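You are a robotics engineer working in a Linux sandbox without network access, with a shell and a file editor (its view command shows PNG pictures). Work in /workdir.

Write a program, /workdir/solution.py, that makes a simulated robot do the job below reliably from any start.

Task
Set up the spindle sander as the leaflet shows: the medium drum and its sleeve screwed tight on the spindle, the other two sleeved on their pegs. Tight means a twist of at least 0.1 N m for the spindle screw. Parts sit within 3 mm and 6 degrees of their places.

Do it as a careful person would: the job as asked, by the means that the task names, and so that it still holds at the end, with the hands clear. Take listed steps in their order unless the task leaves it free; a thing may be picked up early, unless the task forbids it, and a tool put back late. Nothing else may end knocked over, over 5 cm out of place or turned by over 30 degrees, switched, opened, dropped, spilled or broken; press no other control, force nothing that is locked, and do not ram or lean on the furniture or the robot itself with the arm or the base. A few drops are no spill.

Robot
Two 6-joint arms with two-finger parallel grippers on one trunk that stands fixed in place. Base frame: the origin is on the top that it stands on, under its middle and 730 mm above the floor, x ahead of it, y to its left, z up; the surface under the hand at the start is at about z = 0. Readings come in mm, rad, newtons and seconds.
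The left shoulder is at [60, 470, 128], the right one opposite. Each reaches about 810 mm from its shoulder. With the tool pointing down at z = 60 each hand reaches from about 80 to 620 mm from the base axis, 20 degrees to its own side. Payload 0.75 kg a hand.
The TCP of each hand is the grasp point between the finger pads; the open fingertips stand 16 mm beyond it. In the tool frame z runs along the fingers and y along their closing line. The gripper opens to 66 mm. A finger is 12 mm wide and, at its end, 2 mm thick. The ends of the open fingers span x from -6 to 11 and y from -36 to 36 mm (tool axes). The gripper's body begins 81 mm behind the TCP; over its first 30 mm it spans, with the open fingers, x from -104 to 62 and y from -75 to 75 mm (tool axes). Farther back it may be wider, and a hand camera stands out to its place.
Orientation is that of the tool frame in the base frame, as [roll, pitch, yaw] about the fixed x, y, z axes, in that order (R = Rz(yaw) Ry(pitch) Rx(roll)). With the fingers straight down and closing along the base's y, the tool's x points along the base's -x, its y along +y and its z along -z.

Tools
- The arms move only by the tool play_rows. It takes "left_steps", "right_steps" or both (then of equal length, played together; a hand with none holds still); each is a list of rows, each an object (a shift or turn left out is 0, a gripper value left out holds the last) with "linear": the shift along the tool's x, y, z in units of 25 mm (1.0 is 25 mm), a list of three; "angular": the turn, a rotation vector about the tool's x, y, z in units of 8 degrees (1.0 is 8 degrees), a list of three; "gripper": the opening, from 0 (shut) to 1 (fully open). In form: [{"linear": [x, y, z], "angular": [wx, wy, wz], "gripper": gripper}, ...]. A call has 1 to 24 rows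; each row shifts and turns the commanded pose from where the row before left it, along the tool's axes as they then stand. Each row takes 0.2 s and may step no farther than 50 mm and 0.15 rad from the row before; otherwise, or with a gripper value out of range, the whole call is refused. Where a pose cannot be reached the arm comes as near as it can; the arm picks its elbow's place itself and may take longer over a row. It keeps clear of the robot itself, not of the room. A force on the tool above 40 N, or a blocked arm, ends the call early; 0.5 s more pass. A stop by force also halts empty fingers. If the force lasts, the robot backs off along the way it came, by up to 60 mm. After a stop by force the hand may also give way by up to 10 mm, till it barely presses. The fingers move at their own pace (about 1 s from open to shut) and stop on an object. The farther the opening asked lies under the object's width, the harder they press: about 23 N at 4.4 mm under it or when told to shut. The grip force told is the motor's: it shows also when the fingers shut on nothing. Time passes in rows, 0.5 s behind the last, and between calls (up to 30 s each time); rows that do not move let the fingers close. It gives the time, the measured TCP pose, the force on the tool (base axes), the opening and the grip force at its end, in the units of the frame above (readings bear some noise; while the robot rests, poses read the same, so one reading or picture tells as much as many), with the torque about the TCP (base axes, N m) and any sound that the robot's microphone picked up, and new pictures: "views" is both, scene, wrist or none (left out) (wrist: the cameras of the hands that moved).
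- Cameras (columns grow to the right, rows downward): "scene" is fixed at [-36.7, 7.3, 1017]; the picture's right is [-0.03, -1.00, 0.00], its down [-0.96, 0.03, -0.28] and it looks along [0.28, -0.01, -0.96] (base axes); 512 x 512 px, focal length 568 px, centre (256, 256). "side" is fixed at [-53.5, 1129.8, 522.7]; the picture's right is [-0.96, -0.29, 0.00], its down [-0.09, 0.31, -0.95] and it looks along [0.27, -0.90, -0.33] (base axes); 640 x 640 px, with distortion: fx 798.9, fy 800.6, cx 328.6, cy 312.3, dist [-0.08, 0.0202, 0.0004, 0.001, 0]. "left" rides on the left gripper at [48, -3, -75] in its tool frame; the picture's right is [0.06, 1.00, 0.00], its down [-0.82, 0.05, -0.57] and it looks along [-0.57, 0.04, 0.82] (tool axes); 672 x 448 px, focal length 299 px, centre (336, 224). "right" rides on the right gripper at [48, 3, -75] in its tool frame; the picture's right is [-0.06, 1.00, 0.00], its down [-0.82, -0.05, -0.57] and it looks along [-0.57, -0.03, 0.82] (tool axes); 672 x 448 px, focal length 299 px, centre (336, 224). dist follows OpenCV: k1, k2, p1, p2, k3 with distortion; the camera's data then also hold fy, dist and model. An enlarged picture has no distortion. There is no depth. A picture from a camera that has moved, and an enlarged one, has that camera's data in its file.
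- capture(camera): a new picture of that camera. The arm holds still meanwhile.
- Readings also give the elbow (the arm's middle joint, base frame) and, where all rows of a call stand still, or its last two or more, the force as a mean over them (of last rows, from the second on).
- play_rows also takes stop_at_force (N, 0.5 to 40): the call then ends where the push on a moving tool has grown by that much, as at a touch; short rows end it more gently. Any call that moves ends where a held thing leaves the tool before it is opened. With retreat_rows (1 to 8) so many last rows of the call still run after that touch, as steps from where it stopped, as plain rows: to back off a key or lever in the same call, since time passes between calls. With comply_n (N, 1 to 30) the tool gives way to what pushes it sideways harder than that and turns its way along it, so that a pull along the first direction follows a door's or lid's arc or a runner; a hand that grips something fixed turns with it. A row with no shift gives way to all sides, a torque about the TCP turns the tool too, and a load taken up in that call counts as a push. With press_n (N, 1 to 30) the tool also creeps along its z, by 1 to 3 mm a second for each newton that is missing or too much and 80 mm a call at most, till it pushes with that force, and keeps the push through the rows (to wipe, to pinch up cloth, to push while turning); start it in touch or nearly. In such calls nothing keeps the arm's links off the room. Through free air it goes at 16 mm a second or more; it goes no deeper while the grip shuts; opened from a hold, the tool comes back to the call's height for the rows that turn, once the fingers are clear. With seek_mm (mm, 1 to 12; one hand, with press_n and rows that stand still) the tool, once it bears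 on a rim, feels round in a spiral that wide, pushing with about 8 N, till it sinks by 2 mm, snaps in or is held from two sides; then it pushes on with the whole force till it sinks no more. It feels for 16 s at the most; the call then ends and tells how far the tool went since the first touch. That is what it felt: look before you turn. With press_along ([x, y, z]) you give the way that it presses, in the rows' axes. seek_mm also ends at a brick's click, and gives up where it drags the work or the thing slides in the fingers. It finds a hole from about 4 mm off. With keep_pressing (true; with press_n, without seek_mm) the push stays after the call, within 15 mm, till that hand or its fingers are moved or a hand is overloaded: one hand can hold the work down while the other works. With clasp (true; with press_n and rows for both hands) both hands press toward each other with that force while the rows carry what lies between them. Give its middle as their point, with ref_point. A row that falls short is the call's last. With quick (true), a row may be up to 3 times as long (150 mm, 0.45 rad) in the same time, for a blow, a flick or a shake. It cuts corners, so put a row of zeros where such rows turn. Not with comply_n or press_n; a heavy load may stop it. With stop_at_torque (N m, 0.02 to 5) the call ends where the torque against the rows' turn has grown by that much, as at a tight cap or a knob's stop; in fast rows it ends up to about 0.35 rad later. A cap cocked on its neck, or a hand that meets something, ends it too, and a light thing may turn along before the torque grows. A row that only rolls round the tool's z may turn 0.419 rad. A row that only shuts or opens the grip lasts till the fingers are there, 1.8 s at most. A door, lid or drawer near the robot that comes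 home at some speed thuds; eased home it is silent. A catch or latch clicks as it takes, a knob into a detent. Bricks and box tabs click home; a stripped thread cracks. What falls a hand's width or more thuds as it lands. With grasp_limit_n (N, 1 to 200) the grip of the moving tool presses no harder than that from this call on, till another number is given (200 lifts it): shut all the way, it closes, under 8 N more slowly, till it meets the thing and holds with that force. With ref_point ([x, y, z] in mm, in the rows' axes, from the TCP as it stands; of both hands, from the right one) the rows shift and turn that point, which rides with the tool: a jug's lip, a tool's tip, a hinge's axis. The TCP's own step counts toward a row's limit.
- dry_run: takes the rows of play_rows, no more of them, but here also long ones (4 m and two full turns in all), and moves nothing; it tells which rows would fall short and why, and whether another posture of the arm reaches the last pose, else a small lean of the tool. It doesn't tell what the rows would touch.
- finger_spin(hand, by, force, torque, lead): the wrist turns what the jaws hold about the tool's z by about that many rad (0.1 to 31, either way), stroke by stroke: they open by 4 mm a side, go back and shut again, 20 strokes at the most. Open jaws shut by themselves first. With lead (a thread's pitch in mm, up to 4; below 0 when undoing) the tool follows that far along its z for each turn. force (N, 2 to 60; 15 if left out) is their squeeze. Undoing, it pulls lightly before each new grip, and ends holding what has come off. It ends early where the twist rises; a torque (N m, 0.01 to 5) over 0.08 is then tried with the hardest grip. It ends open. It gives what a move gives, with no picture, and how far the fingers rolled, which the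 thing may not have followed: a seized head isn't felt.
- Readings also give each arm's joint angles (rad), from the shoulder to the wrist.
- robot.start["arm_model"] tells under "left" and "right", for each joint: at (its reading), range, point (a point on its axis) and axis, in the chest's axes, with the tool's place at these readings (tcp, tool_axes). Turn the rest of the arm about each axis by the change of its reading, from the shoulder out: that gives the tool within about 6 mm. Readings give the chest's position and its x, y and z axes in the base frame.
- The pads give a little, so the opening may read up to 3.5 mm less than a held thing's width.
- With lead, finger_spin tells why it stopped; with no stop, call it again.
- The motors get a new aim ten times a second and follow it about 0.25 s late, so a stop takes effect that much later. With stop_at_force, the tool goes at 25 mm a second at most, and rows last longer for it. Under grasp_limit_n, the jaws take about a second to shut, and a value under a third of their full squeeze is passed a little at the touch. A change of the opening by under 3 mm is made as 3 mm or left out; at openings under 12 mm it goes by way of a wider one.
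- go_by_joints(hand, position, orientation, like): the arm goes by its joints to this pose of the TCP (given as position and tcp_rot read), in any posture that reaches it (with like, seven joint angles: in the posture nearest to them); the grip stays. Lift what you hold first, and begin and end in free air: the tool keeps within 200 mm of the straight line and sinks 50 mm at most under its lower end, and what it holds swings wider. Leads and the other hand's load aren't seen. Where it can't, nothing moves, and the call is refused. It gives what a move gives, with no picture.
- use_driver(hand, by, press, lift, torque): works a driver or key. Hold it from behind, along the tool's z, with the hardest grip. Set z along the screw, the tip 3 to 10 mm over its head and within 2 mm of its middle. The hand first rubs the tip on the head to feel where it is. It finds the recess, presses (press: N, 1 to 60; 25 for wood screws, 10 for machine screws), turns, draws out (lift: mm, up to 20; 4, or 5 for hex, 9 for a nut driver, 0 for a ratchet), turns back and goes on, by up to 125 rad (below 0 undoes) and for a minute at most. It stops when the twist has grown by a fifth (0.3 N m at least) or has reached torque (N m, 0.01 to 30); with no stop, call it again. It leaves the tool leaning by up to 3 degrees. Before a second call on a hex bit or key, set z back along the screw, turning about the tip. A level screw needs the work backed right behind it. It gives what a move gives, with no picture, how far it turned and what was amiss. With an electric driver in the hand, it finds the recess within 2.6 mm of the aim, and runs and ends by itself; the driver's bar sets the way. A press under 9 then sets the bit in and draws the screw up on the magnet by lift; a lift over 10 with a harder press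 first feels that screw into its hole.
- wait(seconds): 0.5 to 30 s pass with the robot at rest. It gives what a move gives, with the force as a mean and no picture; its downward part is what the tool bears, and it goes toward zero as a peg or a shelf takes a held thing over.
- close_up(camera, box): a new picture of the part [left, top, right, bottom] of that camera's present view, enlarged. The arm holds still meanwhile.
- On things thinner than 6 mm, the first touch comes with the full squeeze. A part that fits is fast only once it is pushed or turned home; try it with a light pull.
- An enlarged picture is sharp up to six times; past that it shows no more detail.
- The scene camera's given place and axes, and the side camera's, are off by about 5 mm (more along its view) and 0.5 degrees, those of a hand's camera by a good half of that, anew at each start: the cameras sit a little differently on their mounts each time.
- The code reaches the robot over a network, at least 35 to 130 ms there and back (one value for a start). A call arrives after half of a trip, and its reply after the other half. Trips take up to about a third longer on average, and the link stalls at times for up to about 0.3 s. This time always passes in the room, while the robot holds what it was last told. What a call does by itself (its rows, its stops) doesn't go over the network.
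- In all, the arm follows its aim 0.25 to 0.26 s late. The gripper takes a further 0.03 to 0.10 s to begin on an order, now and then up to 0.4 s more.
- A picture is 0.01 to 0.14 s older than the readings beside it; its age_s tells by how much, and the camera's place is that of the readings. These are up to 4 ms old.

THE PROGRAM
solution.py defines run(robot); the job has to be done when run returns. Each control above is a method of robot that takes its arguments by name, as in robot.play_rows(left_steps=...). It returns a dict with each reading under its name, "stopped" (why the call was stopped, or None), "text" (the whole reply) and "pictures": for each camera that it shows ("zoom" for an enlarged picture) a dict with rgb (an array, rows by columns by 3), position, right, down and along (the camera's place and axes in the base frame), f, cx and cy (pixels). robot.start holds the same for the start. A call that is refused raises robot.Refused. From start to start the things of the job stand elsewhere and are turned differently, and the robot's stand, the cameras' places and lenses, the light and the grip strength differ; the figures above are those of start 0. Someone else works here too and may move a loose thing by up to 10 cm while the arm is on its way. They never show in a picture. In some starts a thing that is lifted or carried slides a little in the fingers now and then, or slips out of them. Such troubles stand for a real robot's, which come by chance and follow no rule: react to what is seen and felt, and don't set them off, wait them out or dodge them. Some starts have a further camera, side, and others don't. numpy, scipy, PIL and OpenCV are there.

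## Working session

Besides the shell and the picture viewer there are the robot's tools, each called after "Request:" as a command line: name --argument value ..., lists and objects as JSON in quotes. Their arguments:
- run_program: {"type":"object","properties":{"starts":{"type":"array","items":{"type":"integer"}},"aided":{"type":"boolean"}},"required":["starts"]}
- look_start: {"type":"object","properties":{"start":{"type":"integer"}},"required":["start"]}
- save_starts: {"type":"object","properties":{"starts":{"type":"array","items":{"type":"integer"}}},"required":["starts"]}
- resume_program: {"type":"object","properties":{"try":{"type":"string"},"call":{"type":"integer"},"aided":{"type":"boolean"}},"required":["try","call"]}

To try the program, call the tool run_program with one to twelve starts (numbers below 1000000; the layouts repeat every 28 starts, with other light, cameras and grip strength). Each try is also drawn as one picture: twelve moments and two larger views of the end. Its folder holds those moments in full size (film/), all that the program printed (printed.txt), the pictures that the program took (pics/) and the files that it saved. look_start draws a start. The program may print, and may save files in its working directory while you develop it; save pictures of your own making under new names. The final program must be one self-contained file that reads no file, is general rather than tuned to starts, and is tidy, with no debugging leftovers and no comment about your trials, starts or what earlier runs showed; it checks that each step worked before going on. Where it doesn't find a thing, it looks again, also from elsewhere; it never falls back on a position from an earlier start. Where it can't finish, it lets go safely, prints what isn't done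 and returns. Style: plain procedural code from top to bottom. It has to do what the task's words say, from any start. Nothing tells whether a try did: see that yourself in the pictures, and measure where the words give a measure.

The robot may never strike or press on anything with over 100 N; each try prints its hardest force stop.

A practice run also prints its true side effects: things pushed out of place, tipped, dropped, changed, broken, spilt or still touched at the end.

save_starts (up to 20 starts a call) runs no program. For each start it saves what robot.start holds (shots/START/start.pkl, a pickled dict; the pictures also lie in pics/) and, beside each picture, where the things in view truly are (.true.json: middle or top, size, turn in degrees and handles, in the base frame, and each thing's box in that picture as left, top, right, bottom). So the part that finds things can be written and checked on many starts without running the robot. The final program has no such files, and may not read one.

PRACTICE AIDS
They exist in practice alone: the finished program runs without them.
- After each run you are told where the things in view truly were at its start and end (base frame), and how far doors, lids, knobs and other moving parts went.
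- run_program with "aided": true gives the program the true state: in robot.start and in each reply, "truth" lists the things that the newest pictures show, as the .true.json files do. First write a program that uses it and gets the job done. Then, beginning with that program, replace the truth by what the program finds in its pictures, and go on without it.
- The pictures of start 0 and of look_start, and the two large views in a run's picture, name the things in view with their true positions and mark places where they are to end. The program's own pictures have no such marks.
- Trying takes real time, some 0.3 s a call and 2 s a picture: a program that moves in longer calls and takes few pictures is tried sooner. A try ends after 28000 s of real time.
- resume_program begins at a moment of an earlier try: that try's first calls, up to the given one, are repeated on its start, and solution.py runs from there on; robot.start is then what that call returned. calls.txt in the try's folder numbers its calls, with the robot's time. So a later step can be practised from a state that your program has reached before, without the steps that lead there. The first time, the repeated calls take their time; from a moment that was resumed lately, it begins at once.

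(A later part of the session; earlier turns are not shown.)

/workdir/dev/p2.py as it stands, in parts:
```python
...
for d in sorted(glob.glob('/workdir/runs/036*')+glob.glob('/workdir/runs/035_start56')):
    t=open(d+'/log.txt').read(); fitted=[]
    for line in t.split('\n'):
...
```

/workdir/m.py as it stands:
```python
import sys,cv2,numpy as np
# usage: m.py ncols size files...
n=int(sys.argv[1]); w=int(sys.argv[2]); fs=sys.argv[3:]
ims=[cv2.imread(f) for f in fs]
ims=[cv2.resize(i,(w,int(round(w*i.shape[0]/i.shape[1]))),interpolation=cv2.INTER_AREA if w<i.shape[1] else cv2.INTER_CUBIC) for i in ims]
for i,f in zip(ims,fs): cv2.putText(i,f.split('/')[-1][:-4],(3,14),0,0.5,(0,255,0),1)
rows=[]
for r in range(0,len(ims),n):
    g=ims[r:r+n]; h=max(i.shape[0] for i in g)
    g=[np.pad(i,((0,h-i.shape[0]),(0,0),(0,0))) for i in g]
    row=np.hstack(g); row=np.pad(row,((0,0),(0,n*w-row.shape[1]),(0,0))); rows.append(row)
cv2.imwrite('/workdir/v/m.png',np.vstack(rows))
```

```bash
cd /workdir && R=runs/040_start125; python3 m.py 4 450 $R/d124*.jpg $R/d125*.jpg $R/d126*.jpg $R/d128*.jpg $R/d130*.jpg $R/d131*.jpg $R/d132*.jpg $R/d134*.jpg $R/d136*.jpg $R/d140*.jpg $R/d143*.jpg $R/d147*.jpg; cat src/d_arm.py src/e_room.py
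```

```text
# ---------------------------------------------------------------- moving an arm

def new_arm(robot, hand):
    """An arm's state. q and aim are joint angles as read and as commanded; offsets make q the true ones."""
    arm = Record(robot=robot, hand=hand, camera=as_picture(robot.start['pictures'][hand]), mount=nominal_mount(hand),
                 offsets=np.zeros(6), trim=np.zeros(6), held=None, grasp=None, adrift=False)
    take_readings(arm, robot.start)
    arm.aim = arm.q.copy()
    return arm


def take_readings(arm, reply):
    DBG.t, DBG.reply = reply['t'], reply  #DBG
    arm.q = np.delete(reply[arm.hand + '_joint angles'], 2)
    arm.width = reply[arm.hand + '_grip_width']
    arm.force = np.array(reply[arm.hand + '_wrist_force'])
    arm.stopped = reply.get('stopped')
    arm.heard = reply.get('text', '').partition('heard:')[2]


def tool_now(arm):
    return tool_of(arm.hand, arm.q + arm.offsets)


def tool_aimed(arm):
    """Where the tool would be if it had followed its last order."""
    return tool_of(arm.hand, arm.aim - arm.trim + arm.offsets)


def rows_between(a, b):
    """Rows that take the commanded pose from a to b within the limits of a row."""
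    step = invert(a) @ b
    spin = turn_vector(step[:3, :3])
    count = int(max(np.linalg.norm(step[:3, 3]) / 49, np.linalg.norm(spin) / 0.148)) + 1
    return [{'linear': (turn(spin * i / count).T @ step[:3, 3] / count / 25).tolist(),
             'angular': (spin / count / DEG / 8).tolist()} for i in range(count)]


def follow(arm, path, opening=None, **options):
    """Moves through a list of true joint vectors. Returns whether the move ran to its end."""
    rows = []
    for q in path:
        aim = q - arm.offsets + arm.trim
        rows += rows_between(tool_of(arm.hand, arm.aim), tool_of(arm.hand, aim))
        arm.aim = aim
    if opening is not None:
        rows[0]['gripper'] = float(np.clip(opening / FULL_OPENING, 0, 1))
    for first in range(0, len(rows), 24):
        take_readings(arm, arm.robot.play_rows(**{arm.hand + '_steps': rows[first:first + 24]}, **options))
        if arm.stopped:
            log('STOP', DBG.t, arm.hand, arm.stopped)  #DBG
            arm.aim, arm.adrift = arm.q.copy(), True
            return False
    return True


def eased(length, step):
    """Fractions of a way in steps of at most the given size, slower at both ends."""
    ramp = np.linspace(0, 1, int(1.35 * length / step) + 2)[1:]
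    return ramp - 0.35 * np.sin(2 * np.pi * ramp) / (2 * np.pi)


def straight_path(hand, start, goal, step):
    spin, shift = turn_vector(start[:3, :3].T @ goal[:3, :3]), goal[:3, 3] - start[:3, 3]
    return [joints_of(hand, frame(start[:3, :3] @ turn(f * spin), start[:3, 3] + f * shift))
            for f in eased(max(np.linalg.norm(shift), 200 * np.linalg.norm(spin)), step)]


def joint_path(corners, step):
    """Eased steps through the corners of a way in joint space."""
    corners = np.array(corners)
    marks = np.r_[0, np.cumsum(np.linalg.norm(np.diff(corners, axis=0) * JOINT_SWEEP, axis=1) + 1e-6)]
    return np.transpose([np.interp(eased(marks[-1], step) * marks[-1], marks, joint) for joint in corners.T])


def go_straight(arm, goal, step=20, **options):
    return follow(arm, straight_path(arm.hand, tool_aimed(arm), goal, step), **options)


def come_down(arm, goal, gain=0.7):
    """Reaches a pose in free air and learns how far the joints lag there.

    Each joint arrives from beyond the play of its friction, and in the direction that it needs to go on
    downward. That makes the lag repeatable.
    """
    q, above = joints_of(arm.hand, goal), shifted(goal, 20 * UP)
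    back = joints_of(arm.hand, above) - q
    back = np.where(np.abs(back) > 0.008, np.sign(back), np.sign(RUN_UP)) * np.clip(np.abs(back), np.abs(RUN_UP), 0.12)
    start = tool_aimed(arm)
    if np.linalg.norm(start[:3, 3] - goal[:3, 3]) > 36:
        path = straight_path(arm.hand, start, above, 18)
    else:
        path = [(arm.aim - arm.trim + arm.offsets + q + back) / 2]
    if not follow(arm, path + [q + share * back for share in (1, 1, 0.85, 0.55, 0.25, 0.07, 0)]):
        return False
    arm.trim = np.clip(arm.trim + gain * (arm.aim - arm.trim - arm.q), -0.06, 0.06)
    return True


def set_opening(arm, opening, **options):
    rows = [{'gripper': float(np.clip(opening / FULL_OPENING, 0, 1))}, {}]
    take_readings(arm, arm.robot.play_rows(**{arm.hand + '_steps': rows}, **options))


def settle(arm, aim):
    """Orders the arm by its joints to a pose close by in free air, so that its commanded pose is known again."""
    tool = tool_of(arm.hand, aim)
    angles = Rotation.from_matrix(tool[:3, :3]).as_euler('xyz')
    take_readings(arm, arm.robot.go_by_joints(hand=arm.hand, position=tool[:3, 3].tolist(),
                                              orientation=angles.tolist(), like=np.insert(aim, 2, 0).tolist()))
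    arm.aim, arm.adrift = aim.copy(), False


# ---------------------------------------------------------------- keeping clear

def box(pose, low, high):
    low, high = np.array(low, float), np.array(high, float)
    return pose @ frame(origin=(low + high) / 2), (high - low) / 2, False


def slab(pose, half, low, high):
    return box(pose, (*np.negative(half), low), (*half, high))


def cylinder(pose, radius, low, high):
    return pose @ frame(origin=(0, 0, (low + high) / 2)), np.array([radius, radius, (high - low) / 2]), True


def seat_pose(sander, name, level=None):
    x, y, z = PARTS[name].seat
    return sander @ frame(origin=(x, y, z if level is None else level))


def sander_gap(board, sander):
    """How far the sander's foot is above the board where that bears it. It may hang tilted over the edge."""
    x, y, _ = carry(invert(board) @ sander, SANDER_WEIGHT)
    support = carry(board, [*np.clip([x, y], np.negative(BOARD_HALF), BOARD_HALF), 0])
    return SANDER_FOOT - carry(invert(sander), support)[2]


def stand_on(board):
    """The driver's pose in its block, with a patch facing the board's right end."""
    return board @ frame(about_z(-90 * DEG), np.add(TOOL_BLOCK, (BLOCK_TOP - SOCKET_DEPTH) * UP))


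def middle_of(name, pose):
    return carry(pose, THINGS[name].h / 2 * UP)


def sander_solids(cell):
    """The sander with the parts that are on it."""
    sander = cell.sander
    return [slab(sander, TABLE_HALF, SANDER_FOOT, 0),
            box(sander, (0, -PLATE_HALF, SANDER_FOOT), (PLATE_END, PLATE_HALF, PLATE_TOP)),
            cylinder(sander, SPINDLE_RADIUS, 0, SPINDLE_TOP),
            *(cylinder(sander @ frame(origin=(*peg, 0)), SPINDLE_RADIUS, PLATE_TOP, PEG_TOP)
              for peg in (LARGE_PEG, SMALL_PEG)),
            *(cylinder(seat_pose(sander, name), PARTS[name].r, 0, PARTS[name].h) for name in cell.fitted)]


def fixed_solids(cell):
    """What else stands on the bench. A leaflet that was not seen is taken to stand all along the board."""
    leaflet, half = cell.leaflet, LEAFLET_HALF
    if leaflet is None:
        leaflet, half = cell.board @ frame(origin=(LEAFLET_FOOT, 0, -BOARD_TOP)), BOARD_HALF[1]
    driver = [] if cell.driver is None else [slab(cell.driver, DRIVER_HALF, NOSE_LOW, DRIVER.h + 2),
                                             cylinder(cell.driver, 2 * SHAFT_RADIUS, 0, NOSE_LOW)]
    return [slab(cell.stand, BLOCK_HALF[::-1], SOCKET_DEPTH - BLOCK_TOP, SOCKET_DEPTH), *driver,
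            box(leaflet @ frame(about_y(LEAFLET_LEAN)), (0, -half, 0), (60, half, LEAFLET_HEIGHT)),
            cylinder(np.eye(4), POLE_RADIUS, 0, POLE_TOP), cylinder(np.eye(4), POLE_RADIUS + 20, 0, FOOT_TOP),
            *(cylinder(frame(origin=SHOULDER[hand] * [1, 1, 0]), radius, 0, top) for hand in HANDS
              for radius, top in ((FOOT_RADIUS, FOOT_TOP), (TURRET_RADIUS, TURRET_TOP)))]


def solids_of(cell, arm=None, but=None):
    """Everything that an arm has to keep clear of, as boxes and cylinders, apart from the named part."""
    middle = frame(origin=cell.board[:3, 3])
    found = [slab(np.eye(4), (1500, 1500), -50, 0), slab(cell.board, BOARD_HALF, -BOARD_TOP, 0),
             *sander_solids(cell), *fixed_solids(cell),
             box(middle, (-900, -1500, -50), (900, RIGHT_WALL, 1500)), box(middle, (BACK_WALL, -900, -50), (900, 900, 1500))]
    found += [cylinder(cell.board @ frame(origin=(x, y, 0)), STAND_RADIUS, 0, top) for x, y, top in STANDS.values()]
    found += [cylinder(pose, PARTS[name].r + 3, 0, PARTS[name].h) for name, pose in cell.parts.items() if name != but]
    found += [cylinder(tool_now(other), 120, -350, 20) for other in cell.arms if arm and other is not arm]
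    return Record(back=np.array([invert(pose) for pose, _, _ in found]), half=np.array([s[1] for s in found]),
                  round=np.array([s[2] for s in found]), shunned=cell.shunned)


def distances(solids, points):
    """The distance of each point from each solid, below zero inside it."""
    local = np.abs(np.asarray(points) @ solids.back[:, :3, :3].transpose(0, 2, 1) + solids.back[:, None, :3, 3])
    local[solids.round, :, 0] = np.linalg.norm(local[solids.round, :, :2], axis=2)
    local[solids.round, :, 1] = 0
    beyond = local - solids.half[:, None]
    return np.linalg.norm(np.maximum(beyond, 0), axis=2) + np.minimum(beyond.max(2), 0)


def hand_shape(opening, held=None, grasp=None):
    """Points of the hand and of what it holds, in tool axes, each with the room that it needs."""
    points = [(x, side * (opening / 2 + y), FINGER_TIP[2] - back, min(back / 6, 6))
              for back, low, high, inner, outer in FINGER_SECTIONS
              for side in (-1, 1) for x in (low, high) for y in (inner, outer)]
    for low, high, counts in HAND_BLOCKS:
        grid = np.meshgrid(*[np.linspace(*span) for span in zip(low, high, counts)], [8])
        points += list(np.stack(grid, -1).reshape(-1, 4))
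    if held:
        part = THINGS[held]
        rims = np.vstack([circle_edges([0, 0, z], part.r, 10)[:, :3] for z in (0, part.h / 2, part.h)])
        points += list(np.c_[carry(grasp, rims), np.zeros(len(rims))])
    return np.array(points)


def room_to(solids, hand, q, shape):
    """The room left between each solid and each point of an arm that stands at these true joint angles."""
    tool = tool_of(hand, q)
    links = np.linspace(carry(tool, [0, 0, -HAND_LENGTH]), elbow_of(hand, q), 6)
    return distances(solids, np.vstack([carry(tool, shape[:, :3]), links])) - np.r_[shape[:, 3], [LINK_RADIUS] * 6]


def clearance(solids, hand, q, shape):
    return room_to(solids, hand, q, shape).min()


def detours(hand, q):
    """Joint angles above a pose: its own, with the tool lifted, and with the arm swung up about its shoulder."""
    lifted = [joints_of(hand, shifted(tool_of(hand, q), height * UP)) for height in (50, 110, 180)]
    swung = [q + [0, -angle, 0, 0, angle * np.cos(q[3]), 0] for angle in (0.11, 0.22, 0.33, 0.44)]
    others = np.clip(lifted + swung, np.minimum(q, JOINT_LOW), np.maximum(q, JOINT_HIGH))
    return [q] + [p for p in others if np.abs(p - q).max() < 1 and wrist_reach(p) > 110]


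def least_spare(solids, hand, path, shape, ends, limit):
    """By how much a path keeps clear beyond what its ends allow. The count stops once it is under the limit."""
    least = np.inf
    for q in path:
        needed = min(25, *(room - 2 + 0.1 * np.linalg.norm((q - end) * JOINT_SWEEP) for end, room in ends))
        least = min(least, clearance(solids, hand, q, shape) - needed)
        if least < limit:
            break
    return least


def free_way(solids, hand, first, last, shape):
    """The corners of the shortest way between two joint poses that keeps well clear, or else of the clearest."""
    ends = [(q, clearance(solids, hand, q, shape)) for q in (first, last)]
    ways = [np.array([first, a, (a + b) / 2 + [aside, 0, 0, 0, 0, 0], b, last])
            for a in detours(hand, first) for b in detours(hand, last) for aside in (0, -0.3, 0.3)]
    best, chosen = -np.inf, None
    for way in sorted(ways, key=lambda way: np.linalg.norm(np.diff(way, axis=0) * JOINT_SWEEP, axis=1).sum()):
        spare = least_spare(solids, hand, joint_path(way, 25), shape, ends, best)
        if spare > best:
            best, chosen = spare, way
        if spare >= 0:
            break
    log('travel', hand, round(np.abs(chosen[1] - first).max(), 2), round(np.abs(chosen[3] - last).max(), 2), round(best, 1), np.round([e[1] for e in ends]), np.round(chosen[2] - (chosen[1] + chosen[3]) / 2, 1)[0])  #DBG
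    return chosen


def travel(cell, arm, goal, opening=None):
    """Takes the tool through free air to a pose. Returns whether it got there."""
    if arm.adrift:
        settle(arm, arm.q)
    shape = hand_shape(max(arm.width, opening or 0), arm.held, arm.grasp)
    way = free_way(solids_of(cell, arm, arm.held), arm.hand, arm.aim - arm.trim + arm.offsets,
                   joints_of(arm.hand, goal), shape)
    if not follow(arm, joint_path(way, 25 if arm.held else 38), opening):
        return False
    if np.abs(arm.aim - arm.q).max() > 0.09:
        log('ADRIFT', (arm.aim - arm.q) / DEG)  #DBG
        settle(arm, arm.aim)
    return True


def park(cell, arm):
    goal = frame(pointing_down(0), SHOULDER[arm.hand] + PARKED)
    if np.linalg.norm(tool_now(arm)[:3, 3] - goal[:3, 3]) > 30:
        travel(cell, arm, goal, None if arm.held else FULL_OPENING)
```

View /workdir/v/m.png

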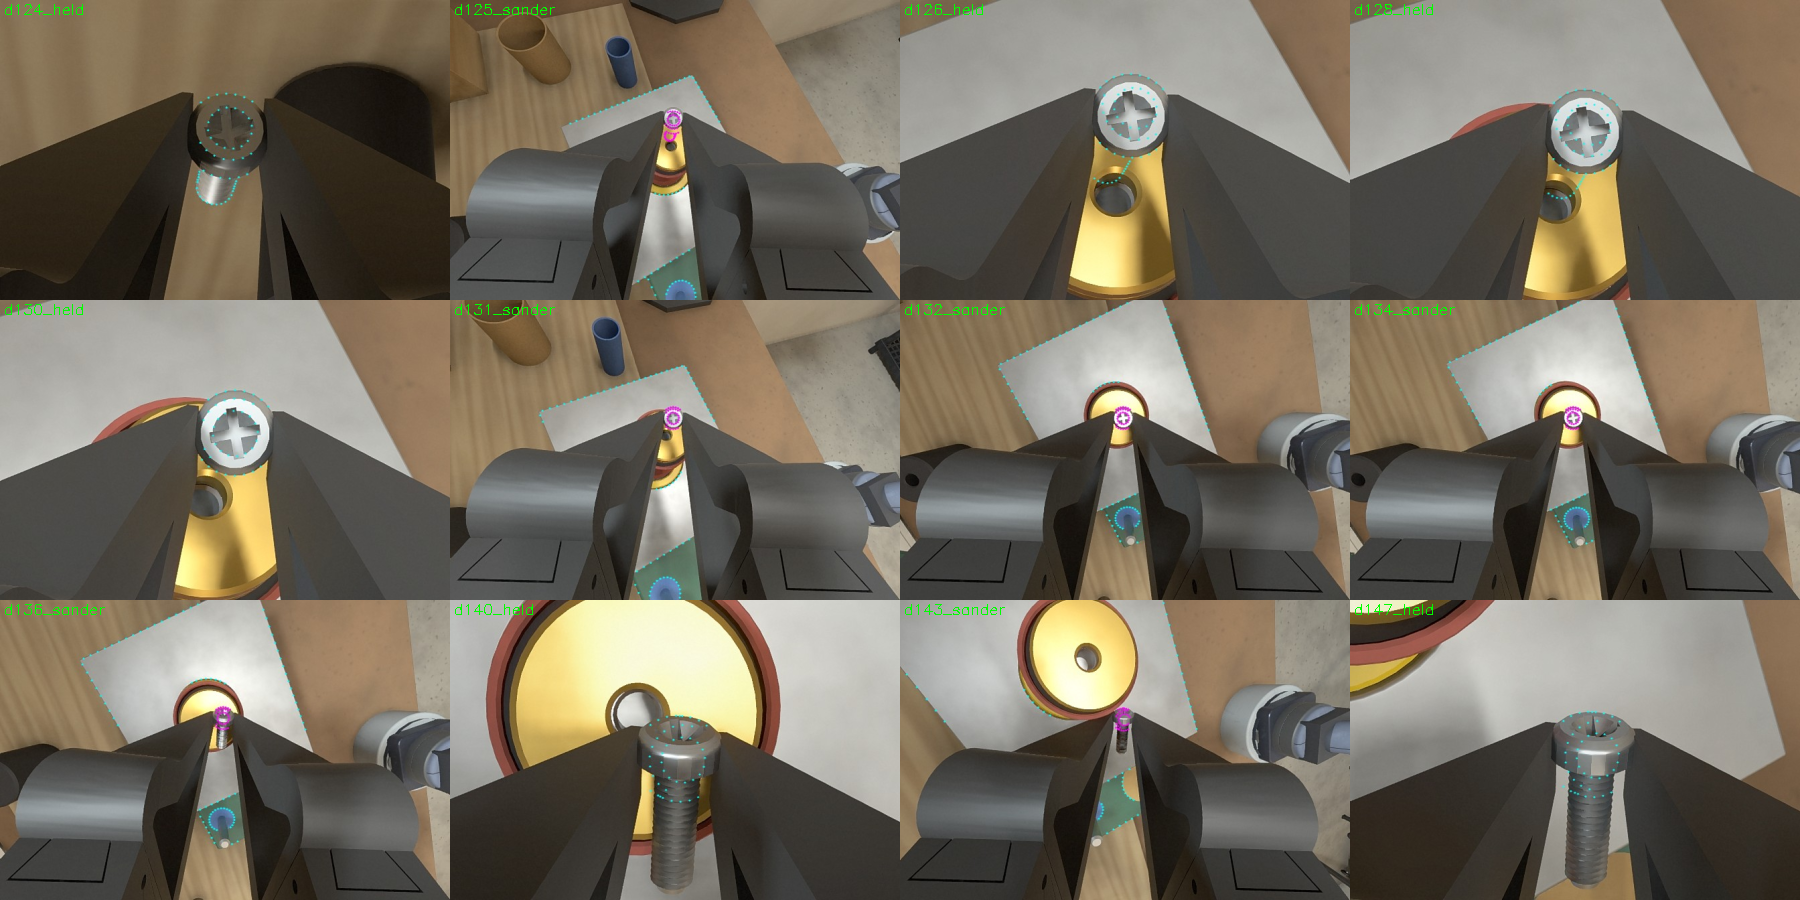

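```bash
cd /workdir && cat > lgq <<'E'
#!/bin/bash
./lgs "$1" "$2" "$3" 125 | grep -v "  sander\|pick miss\|^sander\|shifts\|^survey\|^ hover\|  changed"
E
chmod +x lgq; echo "## 132"; ./lgq 041_start132 "throat ring" "screw"; echo "## 129"; ./lgq 041_start129 "small drum" "large sleeve"; echo "## 130"; ./lgq 041_start130 "medium drum" "medium sleeve"
```

```text
## 132
===== throat ring 0 249.1
plan throat ring 6.1 left -15 249.1 
  part throat ring 42 0.88 [386.02 260.87  24.15] [ 0.74 -0.54  0.24] [ 0. -0.  1.]
  part throat ring 43 0.93 [385.25 261.06  24.87] [ 0.11 -1.69 -0.84] [ 0. -0.  1.]
  part throat ring 44 0.93 [385.65 260.98  25.5 ] [ 0.39 -0.08  0.63] [ 0. -0.  1.]
  at grasp [ 0.52 -0.75 -0.41] [ 0.8 -1.1  1.7] 267.6
  width -1.8 32.8
  held throat ring 45 0.94 [-0.44  0.06 -0.95] [ 0.08  0.07 -0.  ] y 0.06
STOP 280.3 left stopped in row 10 (left hand): the held thing left the tool; the commanded pose is now the measured one
===== throat ring 1 283.7
plan throat ring 6.2 left 15 293.2 
  part throat ring 46 0.99 [437.95  88.66  84.51] [ 0.3   0.25 -0.  ] [-0. -0.  1.]
  part throat ring 47 0.97 [437.42  87.38  85.17] [-0.23 -1.04  0.66] [-0.   -0.01  1.  ]
  part throat ring 48 0.97 [437.37  87.62  84.83] [-0.05  0.24 -0.33] [-0.   -0.01  1.  ]
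  at grasp [ 0.2  -0.4  -0.11] [-1.3  0.5  3.1] 317.0
  width -2.0 33.1
  held throat ring 49 0.98 [0.77 0.13 0.46] [ 0.04 -0.2   0.  ] y 0.13
 entered [-0.27  0.11 -4.48] [ 0.2  -0.18] [ 4.3 -5.9  0.8]
 down 1.4 [-1.38  0.8   8.57] [ 0.54 -0.89] [ 0.4 -1.1 10.8]
  post throat ring 56 0.75 [ 0.92 -0.39  3.21] [0.61 0.75 0.58 0.58 0.21] [-0.3  3.2  5.6  6.2 10.4]
===== throat ring 2 349.2
plan throat ring 7.6 left 15 349.2 
  part throat ring 57 0.31 [436.45  21.18  76.49] [ 2.47 -2.35 -4.29] [-0.   -0.01  1.  ]
  over 58 [0.02 0.01 0.01]
===== throat ring 3 351.2
  post throat ring 60 1.0 [-0.51  0.29 -0.33] [1.   0.97 0.62 0.28 0.16] [-0.3  3.3  4.2  7.1 12.2]
dump throat ring call 254
===== clamp disc 0 374.3
plan clamp disc 9.7 left 22 374.3 
  part clamp disc 61 0.75 [ 215.92 -106.83   15.65] [ 0.7  -0.99 -0.2 ] [ 0.   -0.01  1.  ]
  part clamp disc 62 0.19 [ 210.48 -104.49   20.14] [-4.7   0.99  3.69] [-0.  0.  1.]
shun left
===== clamp disc 1 398.0
plan clamp disc 9.8 left -15 398.0 
  part clamp disc 63 0.19 [ 216.66 -103.91   15.37] [ 0.74  2.92 -0.28] [ 0.   -0.01  1.  ]
  over 64 [0.25 0.19 0.02]
plan clamp disc 11.6 left -22 416.0 
  part clamp disc 65 0.77 [ 239.8  -155.94    4.79] [ -2.86   1.4  -11.64] [-0.  0.  1.]
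plan clamp disc 24.5 right 45 431.1 [  0.     0.     1.   235.28 166.64  12.  ]
  part clamp disc 66 0.68 [ 240.83 -157.71   14.89] [ 1.03 -1.77 10.1 ] [ 0.01 -0.01  1.  ]
  over 67 [0.45 0.4  0.05]
plan clamp disc 10.7 left 22 457.7 
  part clamp disc 68 0.77 [ 240.83 -155.85   14.74] [ 0.46  0.21 -1.2 ] [ 0.   -0.02  1.  ]
  part clamp disc 69 0.71 [ 240.4  -157.23   14.29] [ 0.99 -0.61 -1.68] [ 0.   -0.02  1.  ]
  part clamp disc 70 0.74 [ 240.94 -157.26   15.  ] [ 0.54 -0.04  0.71] [-0.   -0.02  1.  ]
  at grasp [-0.9  -1.57 -0.54] [-1.   2.9  0.3] 502.5
  width -1.0 33.5
  held clamp disc 71 0.68 [ 0.79  0.01 -0.6 ] [ 0.01 -0.55 -0.  ] y 0.01
  held clamp disc 72 0.7 [-0.55  0.04 -1.21] [-0.2   0.86  0.  ] y 0.05
 entered [-0.5  -0.35 -2.35] [ 0.4  -1.01] [-0.9  0.   5.2]
 down 0.5 [-1.26 -1.19  0.5 ] [ 0.29 -0.89] [-3.5  3.4  4. ]
  post clamp disc 78 0.88 [-0.74  0.45  0.44] [0.88 0.85 0.19 0.22] [0.4 0.6 4.7 8.2]
dump clamp disc call 317
## 129
===== small drum 0 641.3
plan small drum 14.1 right -60 641.3 
  part small drum 113 0.89 [188.45  -6.44  14.75] [-0.58 -0.37  1.16] [1.   0.   0.01]
  part small drum 114 0.85 [187.95  -6.52  13.49] [4.41 0.33 0.92] [-1.   -0.01 -0.01]
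  part small drum 115 0.86 [187.83  -6.2   14.81] [-0.12  0.32  1.33] [-1.   -0.01 -0.  ]
  at grasp [-0.8   5.64 -1.17] [-0.7 -6.9  6.5] 673.6
shun right
===== small drum 1 676.0
plan small drum 15.1 right -60 676.0 
  part small drum 116 0.9 [188.56  -6.66  13.74] [-0.65 -0.44  0.57] [1.   0.01 0.  ]
  part small drum 117 0.86 [187.66  -5.84  14.16] [-0.79  0.61 -0.6 ] [-1.   -0.01 -0.01]
  part small drum 118 0.89 [187.73  -6.07  14.52] [ 0.07 -0.23  0.37] [-1.   -0.01 -0.  ]
  at grasp [-0.85  5.89 -1.68] [-1.4 -6.6  7. ] 697.9
shun right
===== small drum 2 700.3
plan small drum 16.0 left -90 700.3 [ -0.5    0.87   0.   490.44 361.06  24.7 ]
  part small drum 119 0.85 [184.57  -9.57  15.21] [-0.22  0.13  0.94] [1.   0.01 0.  ]
  part small drum 120 0.83 [184.88  -9.85  14.62] [-3.68 -3.19  0.88] [-1.   -0.01 -0.01]
  part small drum 121 0.81 [184.38 -10.1   15.22] [-0.5  -0.25  0.6 ] [-1.   -0.01 -0.  ]
  at grasp [-0.73 -0.83 -0.67] [-0.6  0.8  1.5] 739.6
  width -2.2 11.9
  held small drum 122 0.89 [ 0.24 -1.23  0.66] [-1.31  1.29 -0.01] y 0.08
put down small drum [490.44 361.06  24.7 ] [-0.5   0.87  0.  ] 0.7020531540365649
===== small drum 3 767.5
plan small drum 7.0 left -45 767.5 
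  part small drum 123 0.95 [473.83 393.5   22.42] [ 0.53 -0.91 -0.63] [-0.51  0.86  0.01]
  part small drum 124 1.0 [474.66 392.74  24.06] [-0.13 -0.51 -0.64] [-0.51  0.86  0.01]
  part small drum 125 0.93 [474.51 393.38  24.03] [-0.14  0.64 -0.02] [-0.51  0.86  0.01]
  at grasp [ 1.29 -0.79 -0.63] [0.  0.5 1.2] 784.8
  width -2.2 12.3
  held small drum 126 0.88 [ 0.43 -0.7   0.56] [-0.71  0.01 -0.  ] y 0.01
 entered [-1.34  0.23 -8.4 ] [ 0.24 -0.12] [-0.5  3.   0.4]
 down 0.5 [-1.14  0.57  0.5 ] [ 0.14 -0.53] [-2.6 -0.9  7.3]
  post small drum 135 0.98 [0.34 0.5  0.38] [0.98 0.98 0.48 0.39 0.28] [ 0.4  0.5  5.   6.8 12.9]
dump small drum call 480
## 130
===== medium drum 0 153.0
plan medium drum 4.8 left -30 153.0 
  part medium drum 23 0.84 [501.27 118.42  51.13] [0.15 0.11 2.62] [0. 0. 1.]
  part medium drum 24 0.83 [500.7  118.69  51.29] [-0.96 -5.09  4.13] [ 0. -0.  1.]
  part medium drum 25 0.13 [501.59 120.89  50.88] [ 0.89  2.2  -0.41] [ 0. -0.  1.]
shun left
===== medium drum 1 167.6
plan medium drum 4.8 left -30 167.6 
  part medium drum 26 0.34 [500.5  125.47  58.59] [-0.76  7.05  7.46] [-0.  0.  1.]
  over 27 [0.24 0.14]
===== medium drum 2 178.7
plan medium drum 4.8 left -30 189.9 
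  part medium drum 28 0.84 [489.79 207.02  50.69] [-0.13  0.43  1.84] [0. 0. 1.]
  part medium drum 29 0.83 [489.64 206.31  50.97] [-0.67 -6.26  3.81] [ 0. -0.  1.]
  part medium drum 30 0.81 [489.52 206.22  51.26] [-0.12 -0.08  0.28] [-0.  0.  1.]
  at grasp [-0.17 -0.21 -0.27] [-0.8  0.   1.2] 217.0
  width -2.2 12.4
  held medium drum 31 0.99 [ 0.98 -0.17 -0.05] [-0.26 -0.1   0.  ] y 0.08
 entered [-0.67 -0.43 -1.71] [ 0.57 -0.41] [ 0.8 -1.2  6.2]
  held medium drum 38 0.99 [ 1.25  0.28 -0.07] [ 0.34 -1.52 -0.  ] y 0.03
 entered [-0.27  0.17 -1.8 ] [-0.18  0.24] [ 1.9 -3.1  7.1]
 entered [-0.18 -0.16 -5.97] [ 0.01 -0.28] [ 1.2 -3.5  1.4]
 down 17.9 [-1.64 -0.23 17.92] [ 1.27 -0.81] [-2.7  7.5  9. ]
shun left
  held medium drum 42 0.97 [-0.01  0.06  0.11] [ 0.06  0.02 -0.  ] y 0.03
  held medium drum 46 0.88 [ 0.69 -0.61  0.1 ] [-0.53 -0.57  0.  ] y -0.05
 entered [ 0.58 -0.74 -5.47] [-0.52  0.4 ] [ 1.5 -7.   0.4]
 down 1.3 [-1.18  0.28  1.31] [ 1.18 -0.04] [-3.3  4.1  7.9]
  post medium drum 49 0.85 [0.17 0.36 0.61] [0.85 0.85 0.41 0.35 0.23] [ 0.6  0.7  6.1  9.8 13.8]
dump medium drum call 190
```

```bash
cd /workdir && grep -H "STOP\|ADRIFT" runs/04[01]_*/log.txt | sed 's/; the commanded.*//; s/runs\///; s/\/log.txt//' | cut -c1-170; echo; grep -B8 -A6 "STOP.*force\|STOP.* N" runs/041_start132/log.txt | cut -c1-150; for r in 041_start132 041_start136 041_start133 ; do echo "## $r";  ./lgq $r screw driver | grep -v "^ entered\|^ down\|at grasp\|width"; done
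```

```text
040_start125:STOP 232.4 left stopped in row 5 (left hand): the held thing left the tool
040_start125:ADRIFT [  0.27 -17.91  34.25  -0.24 -19.73   2.89]
040_start125:STOP 775.1 left stopped in row 24 (left hand): the arm was blocked
041_start131:STOP 204.7 right stopped in row 14 (right hand): the force on the tool changed by as much as was asked
041_start132:STOP 280.3 left stopped in row 10 (left hand): the held thing left the tool
041_start132:STOP 607.5 left stopped in row 1 (left hand): the held thing left the tool
041_start132:STOP 816.5 right stopped in row 3 (right hand): the force on the tool passed its limit at 40 N (the readings are from after the stop)
041_start138:STOP 531.5 right stopped in row 8 (right hand): the held thing left the tool

  driver 117 True 0.94 [-0.02  0.01 -0.06] [ 0.01 -0.03  0.  ]
  head 118 0.69 0.87 [-0.11 -0.28 14.87] [ 0.24  0.67 -0.6 ]
 tip [-0.46 -0.62 14.73] [0.5  0.92] [-0.1  0.8 -1.3]
   sink -2.5 5.9 [-0.1  0.6 -0.7]
   sink -0.1 1.3 [ 0.6  0.9 -1.9]
   sink 0.9 -0.4 [-0.2  1.8 -0.5]
 press [-5.29 -1.77 -5.59] [0.4 2.3 7.2] [-0.2, 0.16, -0.02]  804.7
 press [-6.98 -1.47 -9.75] [0.3 1.9 7.5] [-0.22, 0.16, 0.52]  click 809.2
STOP 816.5 right stopped in row 3 (right hand): the force on the tool passed its limit at 40 N (the readings are from after the stop); the commanded p
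 settled [0.   1.09 0.   0.74 0.4  0.  ] 820.7
travel right 0.11 0.11 1.7 [32. 24.] 0.0
  driver 119 True 0.94 [ 0.82  0.13 -1.21] [-0.13  8.68  0.27]
  socket 120 0.77 [ 0.78 -2.86  3.18]
 tip [-22.82  -0.59  18.15] [7.18 1.03] [ 0.3  0.4 -0.8]
  driver 121 True 0.9 [-0.06  0.01 -0.16] [-0.03 -0.09 -0.02]
## 041_start132
===== screw 0 530.1
plan screw 9.7 left 90 530.1 [  0.49   0.86   0.15 469.16 197.48  14.87]
  part screw 79 0.54 [489.91 173.09   7.72] [ 2.38 -3.76 -8.91] [-0.03 -0.99  0.15]
  over 80 [0.49 0.18]
  part screw 81 0.6 [489.78 172.85   9.49] [ 2.25 -4.   -7.14] [-0.02 -0.99  0.14]
  part screw 82 0.61 [488.57 175.55  16.11] [-1.21  2.7   6.61] [-0.06 -0.99  0.14]
  held screw 83 0.78 [0.93 0.18 0.26] [ 0.45  0.08 -0.  ] y 0.01
put down screw [469.16 197.48  14.87] [0.49 0.86 0.15] 0.8463588702404314
===== screw 1 575.4
plan screw 3.6 left -50 575.4 
  part screw 84 0.79 [473.3  205.91  13.92] [-2.51 -1.42 -2.72] [0.49 0.85 0.16]
  part screw 85 0.78 [474.74 206.26  15.06] [-1.07 -1.06 -1.58] [0.49 0.86 0.16]
  part screw 86 0.75 [475.07 206.61  15.94] [0.34 0.35 0.88] [0.49 0.85 0.16]
  held screw 87 0.72 [2.22 0.55 1.07] [ 1.45 -4.69  0.07] y 0.01
STOP 607.5 left stopped in row 1 (left hand): the held thing left the tool; the commanded pose is now the measured one
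===== screw 2 611.8
plan screw 9.8 left 90 618.8 [  0.49   0.86   0.15 469.16 197.48  14.87]
  part screw 88 0.64 [549.85 223.    -4.38] [ 2.06  0.97 -9.08] [ 0.98 -0.13  0.15]
  over 89 [0.29 0.23 0.04]
  part screw 90 0.56 [548.96 223.77  -0.62] [ 1.17  1.74 -5.32] [ 0.98 -0.11  0.15]
  part screw 91 0.56 [550.73 223.25  -2.83] [ 1.77 -0.52 -2.22] [ 0.96 -0.22  0.15]
shun left
===== screw 3 649.3
plan screw 10.4 left 105 649.3 [  0.49   0.86   0.15 468.88 257.48  14.87]
  part screw 92 0.59 [556.02 220.02  -6.82] [  8.82  -3.36 -11.46] [ 0.98 -0.13  0.15]
  over 93 [0.26 0.13 0.06]
  part screw 94 0.83 [548.38 222.8    4.26] [ 1.18 -0.58 -0.38] [ 0.98 -0.16  0.14]
  part screw 95 0.79 [548.01 222.99   4.15] [-0.36  0.19 -0.11] [ 0.98 -0.17  0.15]
  held screw 96 0.67 [ 0.19 -0.63 -0.08] [-1.19  0.01  0.  ] y -0.19
put down screw [468.88 257.48  14.87] [0.49 0.86 0.15] 1.0243528900899328
===== screw 4 685.5
plan screw 3.6 left -50 685.5 
  part screw 97 0.81 [474.65 267.48  13.68] [-1.76 -1.49 -2.96] [0.49 0.86 0.16]
  part screw 98 0.78 [474.72 268.06  14.9 ] [-1.69 -0.92 -1.74] [0.49 0.86 0.16]
  part screw 99 0.85 [475.44 268.14  15.48] [0.71 0.08 0.58] [0.48 0.87 0.16]
  held screw 100 0.87 [ 0.15  0.78 -1.17] [ 2.04 -0.16  0.  ] y 0.02
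  post screw 106 0.92 [-0.34 -0.19  5.2 ] [0.59 0.92 0.92 0.92 0.29] [ 1.1  5.2  5.5  5.8 12.8]
dump screw call 454
## 041_start136
===== screw 0 411.0
plan screw 16.3 left -15 411.0 [ -0.86  -0.49   0.15 298.34 246.22  14.87]
  part screw 74 0.71 [214.53 -17.65  14.45] [-1.13  1.88 -2.21] [-0.25  0.96  0.15]
  part screw 75 0.71 [213.04 -17.85   3.23] [ -2.62   1.68 -13.44] [-0.23  0.96  0.16]
  part screw 76 0.6 [213.04 -17.92   5.34] [-0.01 -0.07  2.11] [-0.23  0.95  0.19]
shun left
===== screw 1 446.2
plan screw 18.0 left 30 446.2 [  0.     0.99   0.15 473.58 139.08  14.87]
  part screw 77 0.86 [212.61 -16.22  14.77] [-1.92  1.43  0.32] [-0.23  0.96  0.16]
  part screw 78 0.71 [218.59 -13.73   8.38] [ 4.06  3.92 -6.07] [-0.27  0.95  0.17]
  part screw 79 0.65 [226.38 -10.38   1.98] [ 7.8   3.35 -6.41] [-0.23  0.96  0.17]
shun left
===== screw 2 475.0
plan screw 17.6 left 0 475.0 [ -0.49  -0.86   0.15 293.99 250.57  14.87]
  part screw 80 0.74 [213.09 -16.54  13.92] [ 0.48 -0.32 -0.86] [-0.22  0.96  0.16]
  part screw 81 0.79 [213.7  -16.62  14.89] [ 1.09 -0.4   0.11] [-0.23  0.96  0.16]
  part screw 82 0.76 [214.02 -16.    15.19] [0.32 0.63 0.3 ] [-0.22  0.96  0.16]
put down screw [293.99 250.57  14.87] [-0.49 -0.86  0.15] 0.6502697150758991
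===== screw 3 521.8
plan screw 3.5 left -50 521.8 
  part screw 83 0.81 [288.02 242.56  14.06] [ 1.03  1.58 -2.58] [-0.52 -0.84  0.16]
  part screw 84 0.75 [287.6  242.14  14.43] [ 0.61  1.16 -2.21] [-0.53 -0.84  0.15]
  part screw 85 0.89 [287.89 242.1   15.54] [ 0.29 -0.04  1.1 ] [-0.52 -0.84  0.16]
  held screw 86 0.85 [ 0.98 -0.69 -0.34] [-2.11 -1.28 -0.  ] y 0.09
  held screw 91 0.8 [-0.12  0.31 -0.5 ] [ 0.91 -1.11 -0.  ] y 0.04
  post screw 94 0.92 [ 0.36 -0.6   5.03] [0.29 0.92 0.92 0.92 0.34] [ 0.3  5.   5.3  5.6 12.1]
dump screw call 350
## 041_start133
===== screw 0 373.3
plan screw 10.6 right 90 373.3 [  0.     0.99   0.15 411.53 -15.78  14.87]
  part screw 65 0.6 [455.67 -85.28   7.22] [-2.32  2.89 -9.46] [-0.93 -0.34  0.15]
  over 66 [0.53 0.18 0.08]
  part screw 67 0.48 [456.4  -84.75  11.7 ] [-1.6   3.42 -4.99] [-0.93 -0.34  0.15]
shun right
===== screw 1 391.7
plan screw 11.9 right 75 391.7 [ -0.86   0.49   0.15 462.46 -49.18  14.87]
  part screw 68 0.76 [455.25 -85.96  11.72] [-0.59 -1.08 -5.14] [-0.96 -0.25  0.15]
  part screw 69 0.66 [456.57 -84.77  22.71] [0.73 0.1  5.85] [-0.96 -0.26  0.14]
  part screw 70 0.67 [456.51 -84.27  22.53] [-0.06  0.5  -0.18] [-0.96 -0.26  0.13]
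  held screw 71 0.6 [ 0.3  -3.68 -0.36] [-9.3  -0.12  0.01] y -0.22
put down screw [341.26   1.03  14.87] [ 0.86 -0.49  0.15] 0.9937637652679586
===== screw 2 441.0
plan screw 7.0 right -54 441.0 
  part screw 72 0.83 [351.19  -4.24  19.44] [-1.23  0.06  2.8 ] [ 0.85 -0.49  0.17]
  part screw 73 0.81 [352.2   -4.75  20.91] [-0.22 -0.46  4.27] [ 0.85 -0.49  0.17]
  part screw 74 0.79 [351.95  -4.55  20.8 ] [-0.25  0.2  -0.11] [ 0.85 -0.49  0.18]
  held screw 75 0.83 [ 0.68  0.03 -0.08] [ 0.29 -0.39 -0.  ] y -0.08
  held screw 76 0.76 [-0.08  0.05 -0.29] [ 0.14 -0.17 -0.  ] y -0.08
  post screw 82 0.93 [-0.17 -0.17  5.3 ] [0.39 0.9  0.93 0.93 0.29] [ 0.1  5.   5.3  5.6 12.3]
dump screw call 296
```

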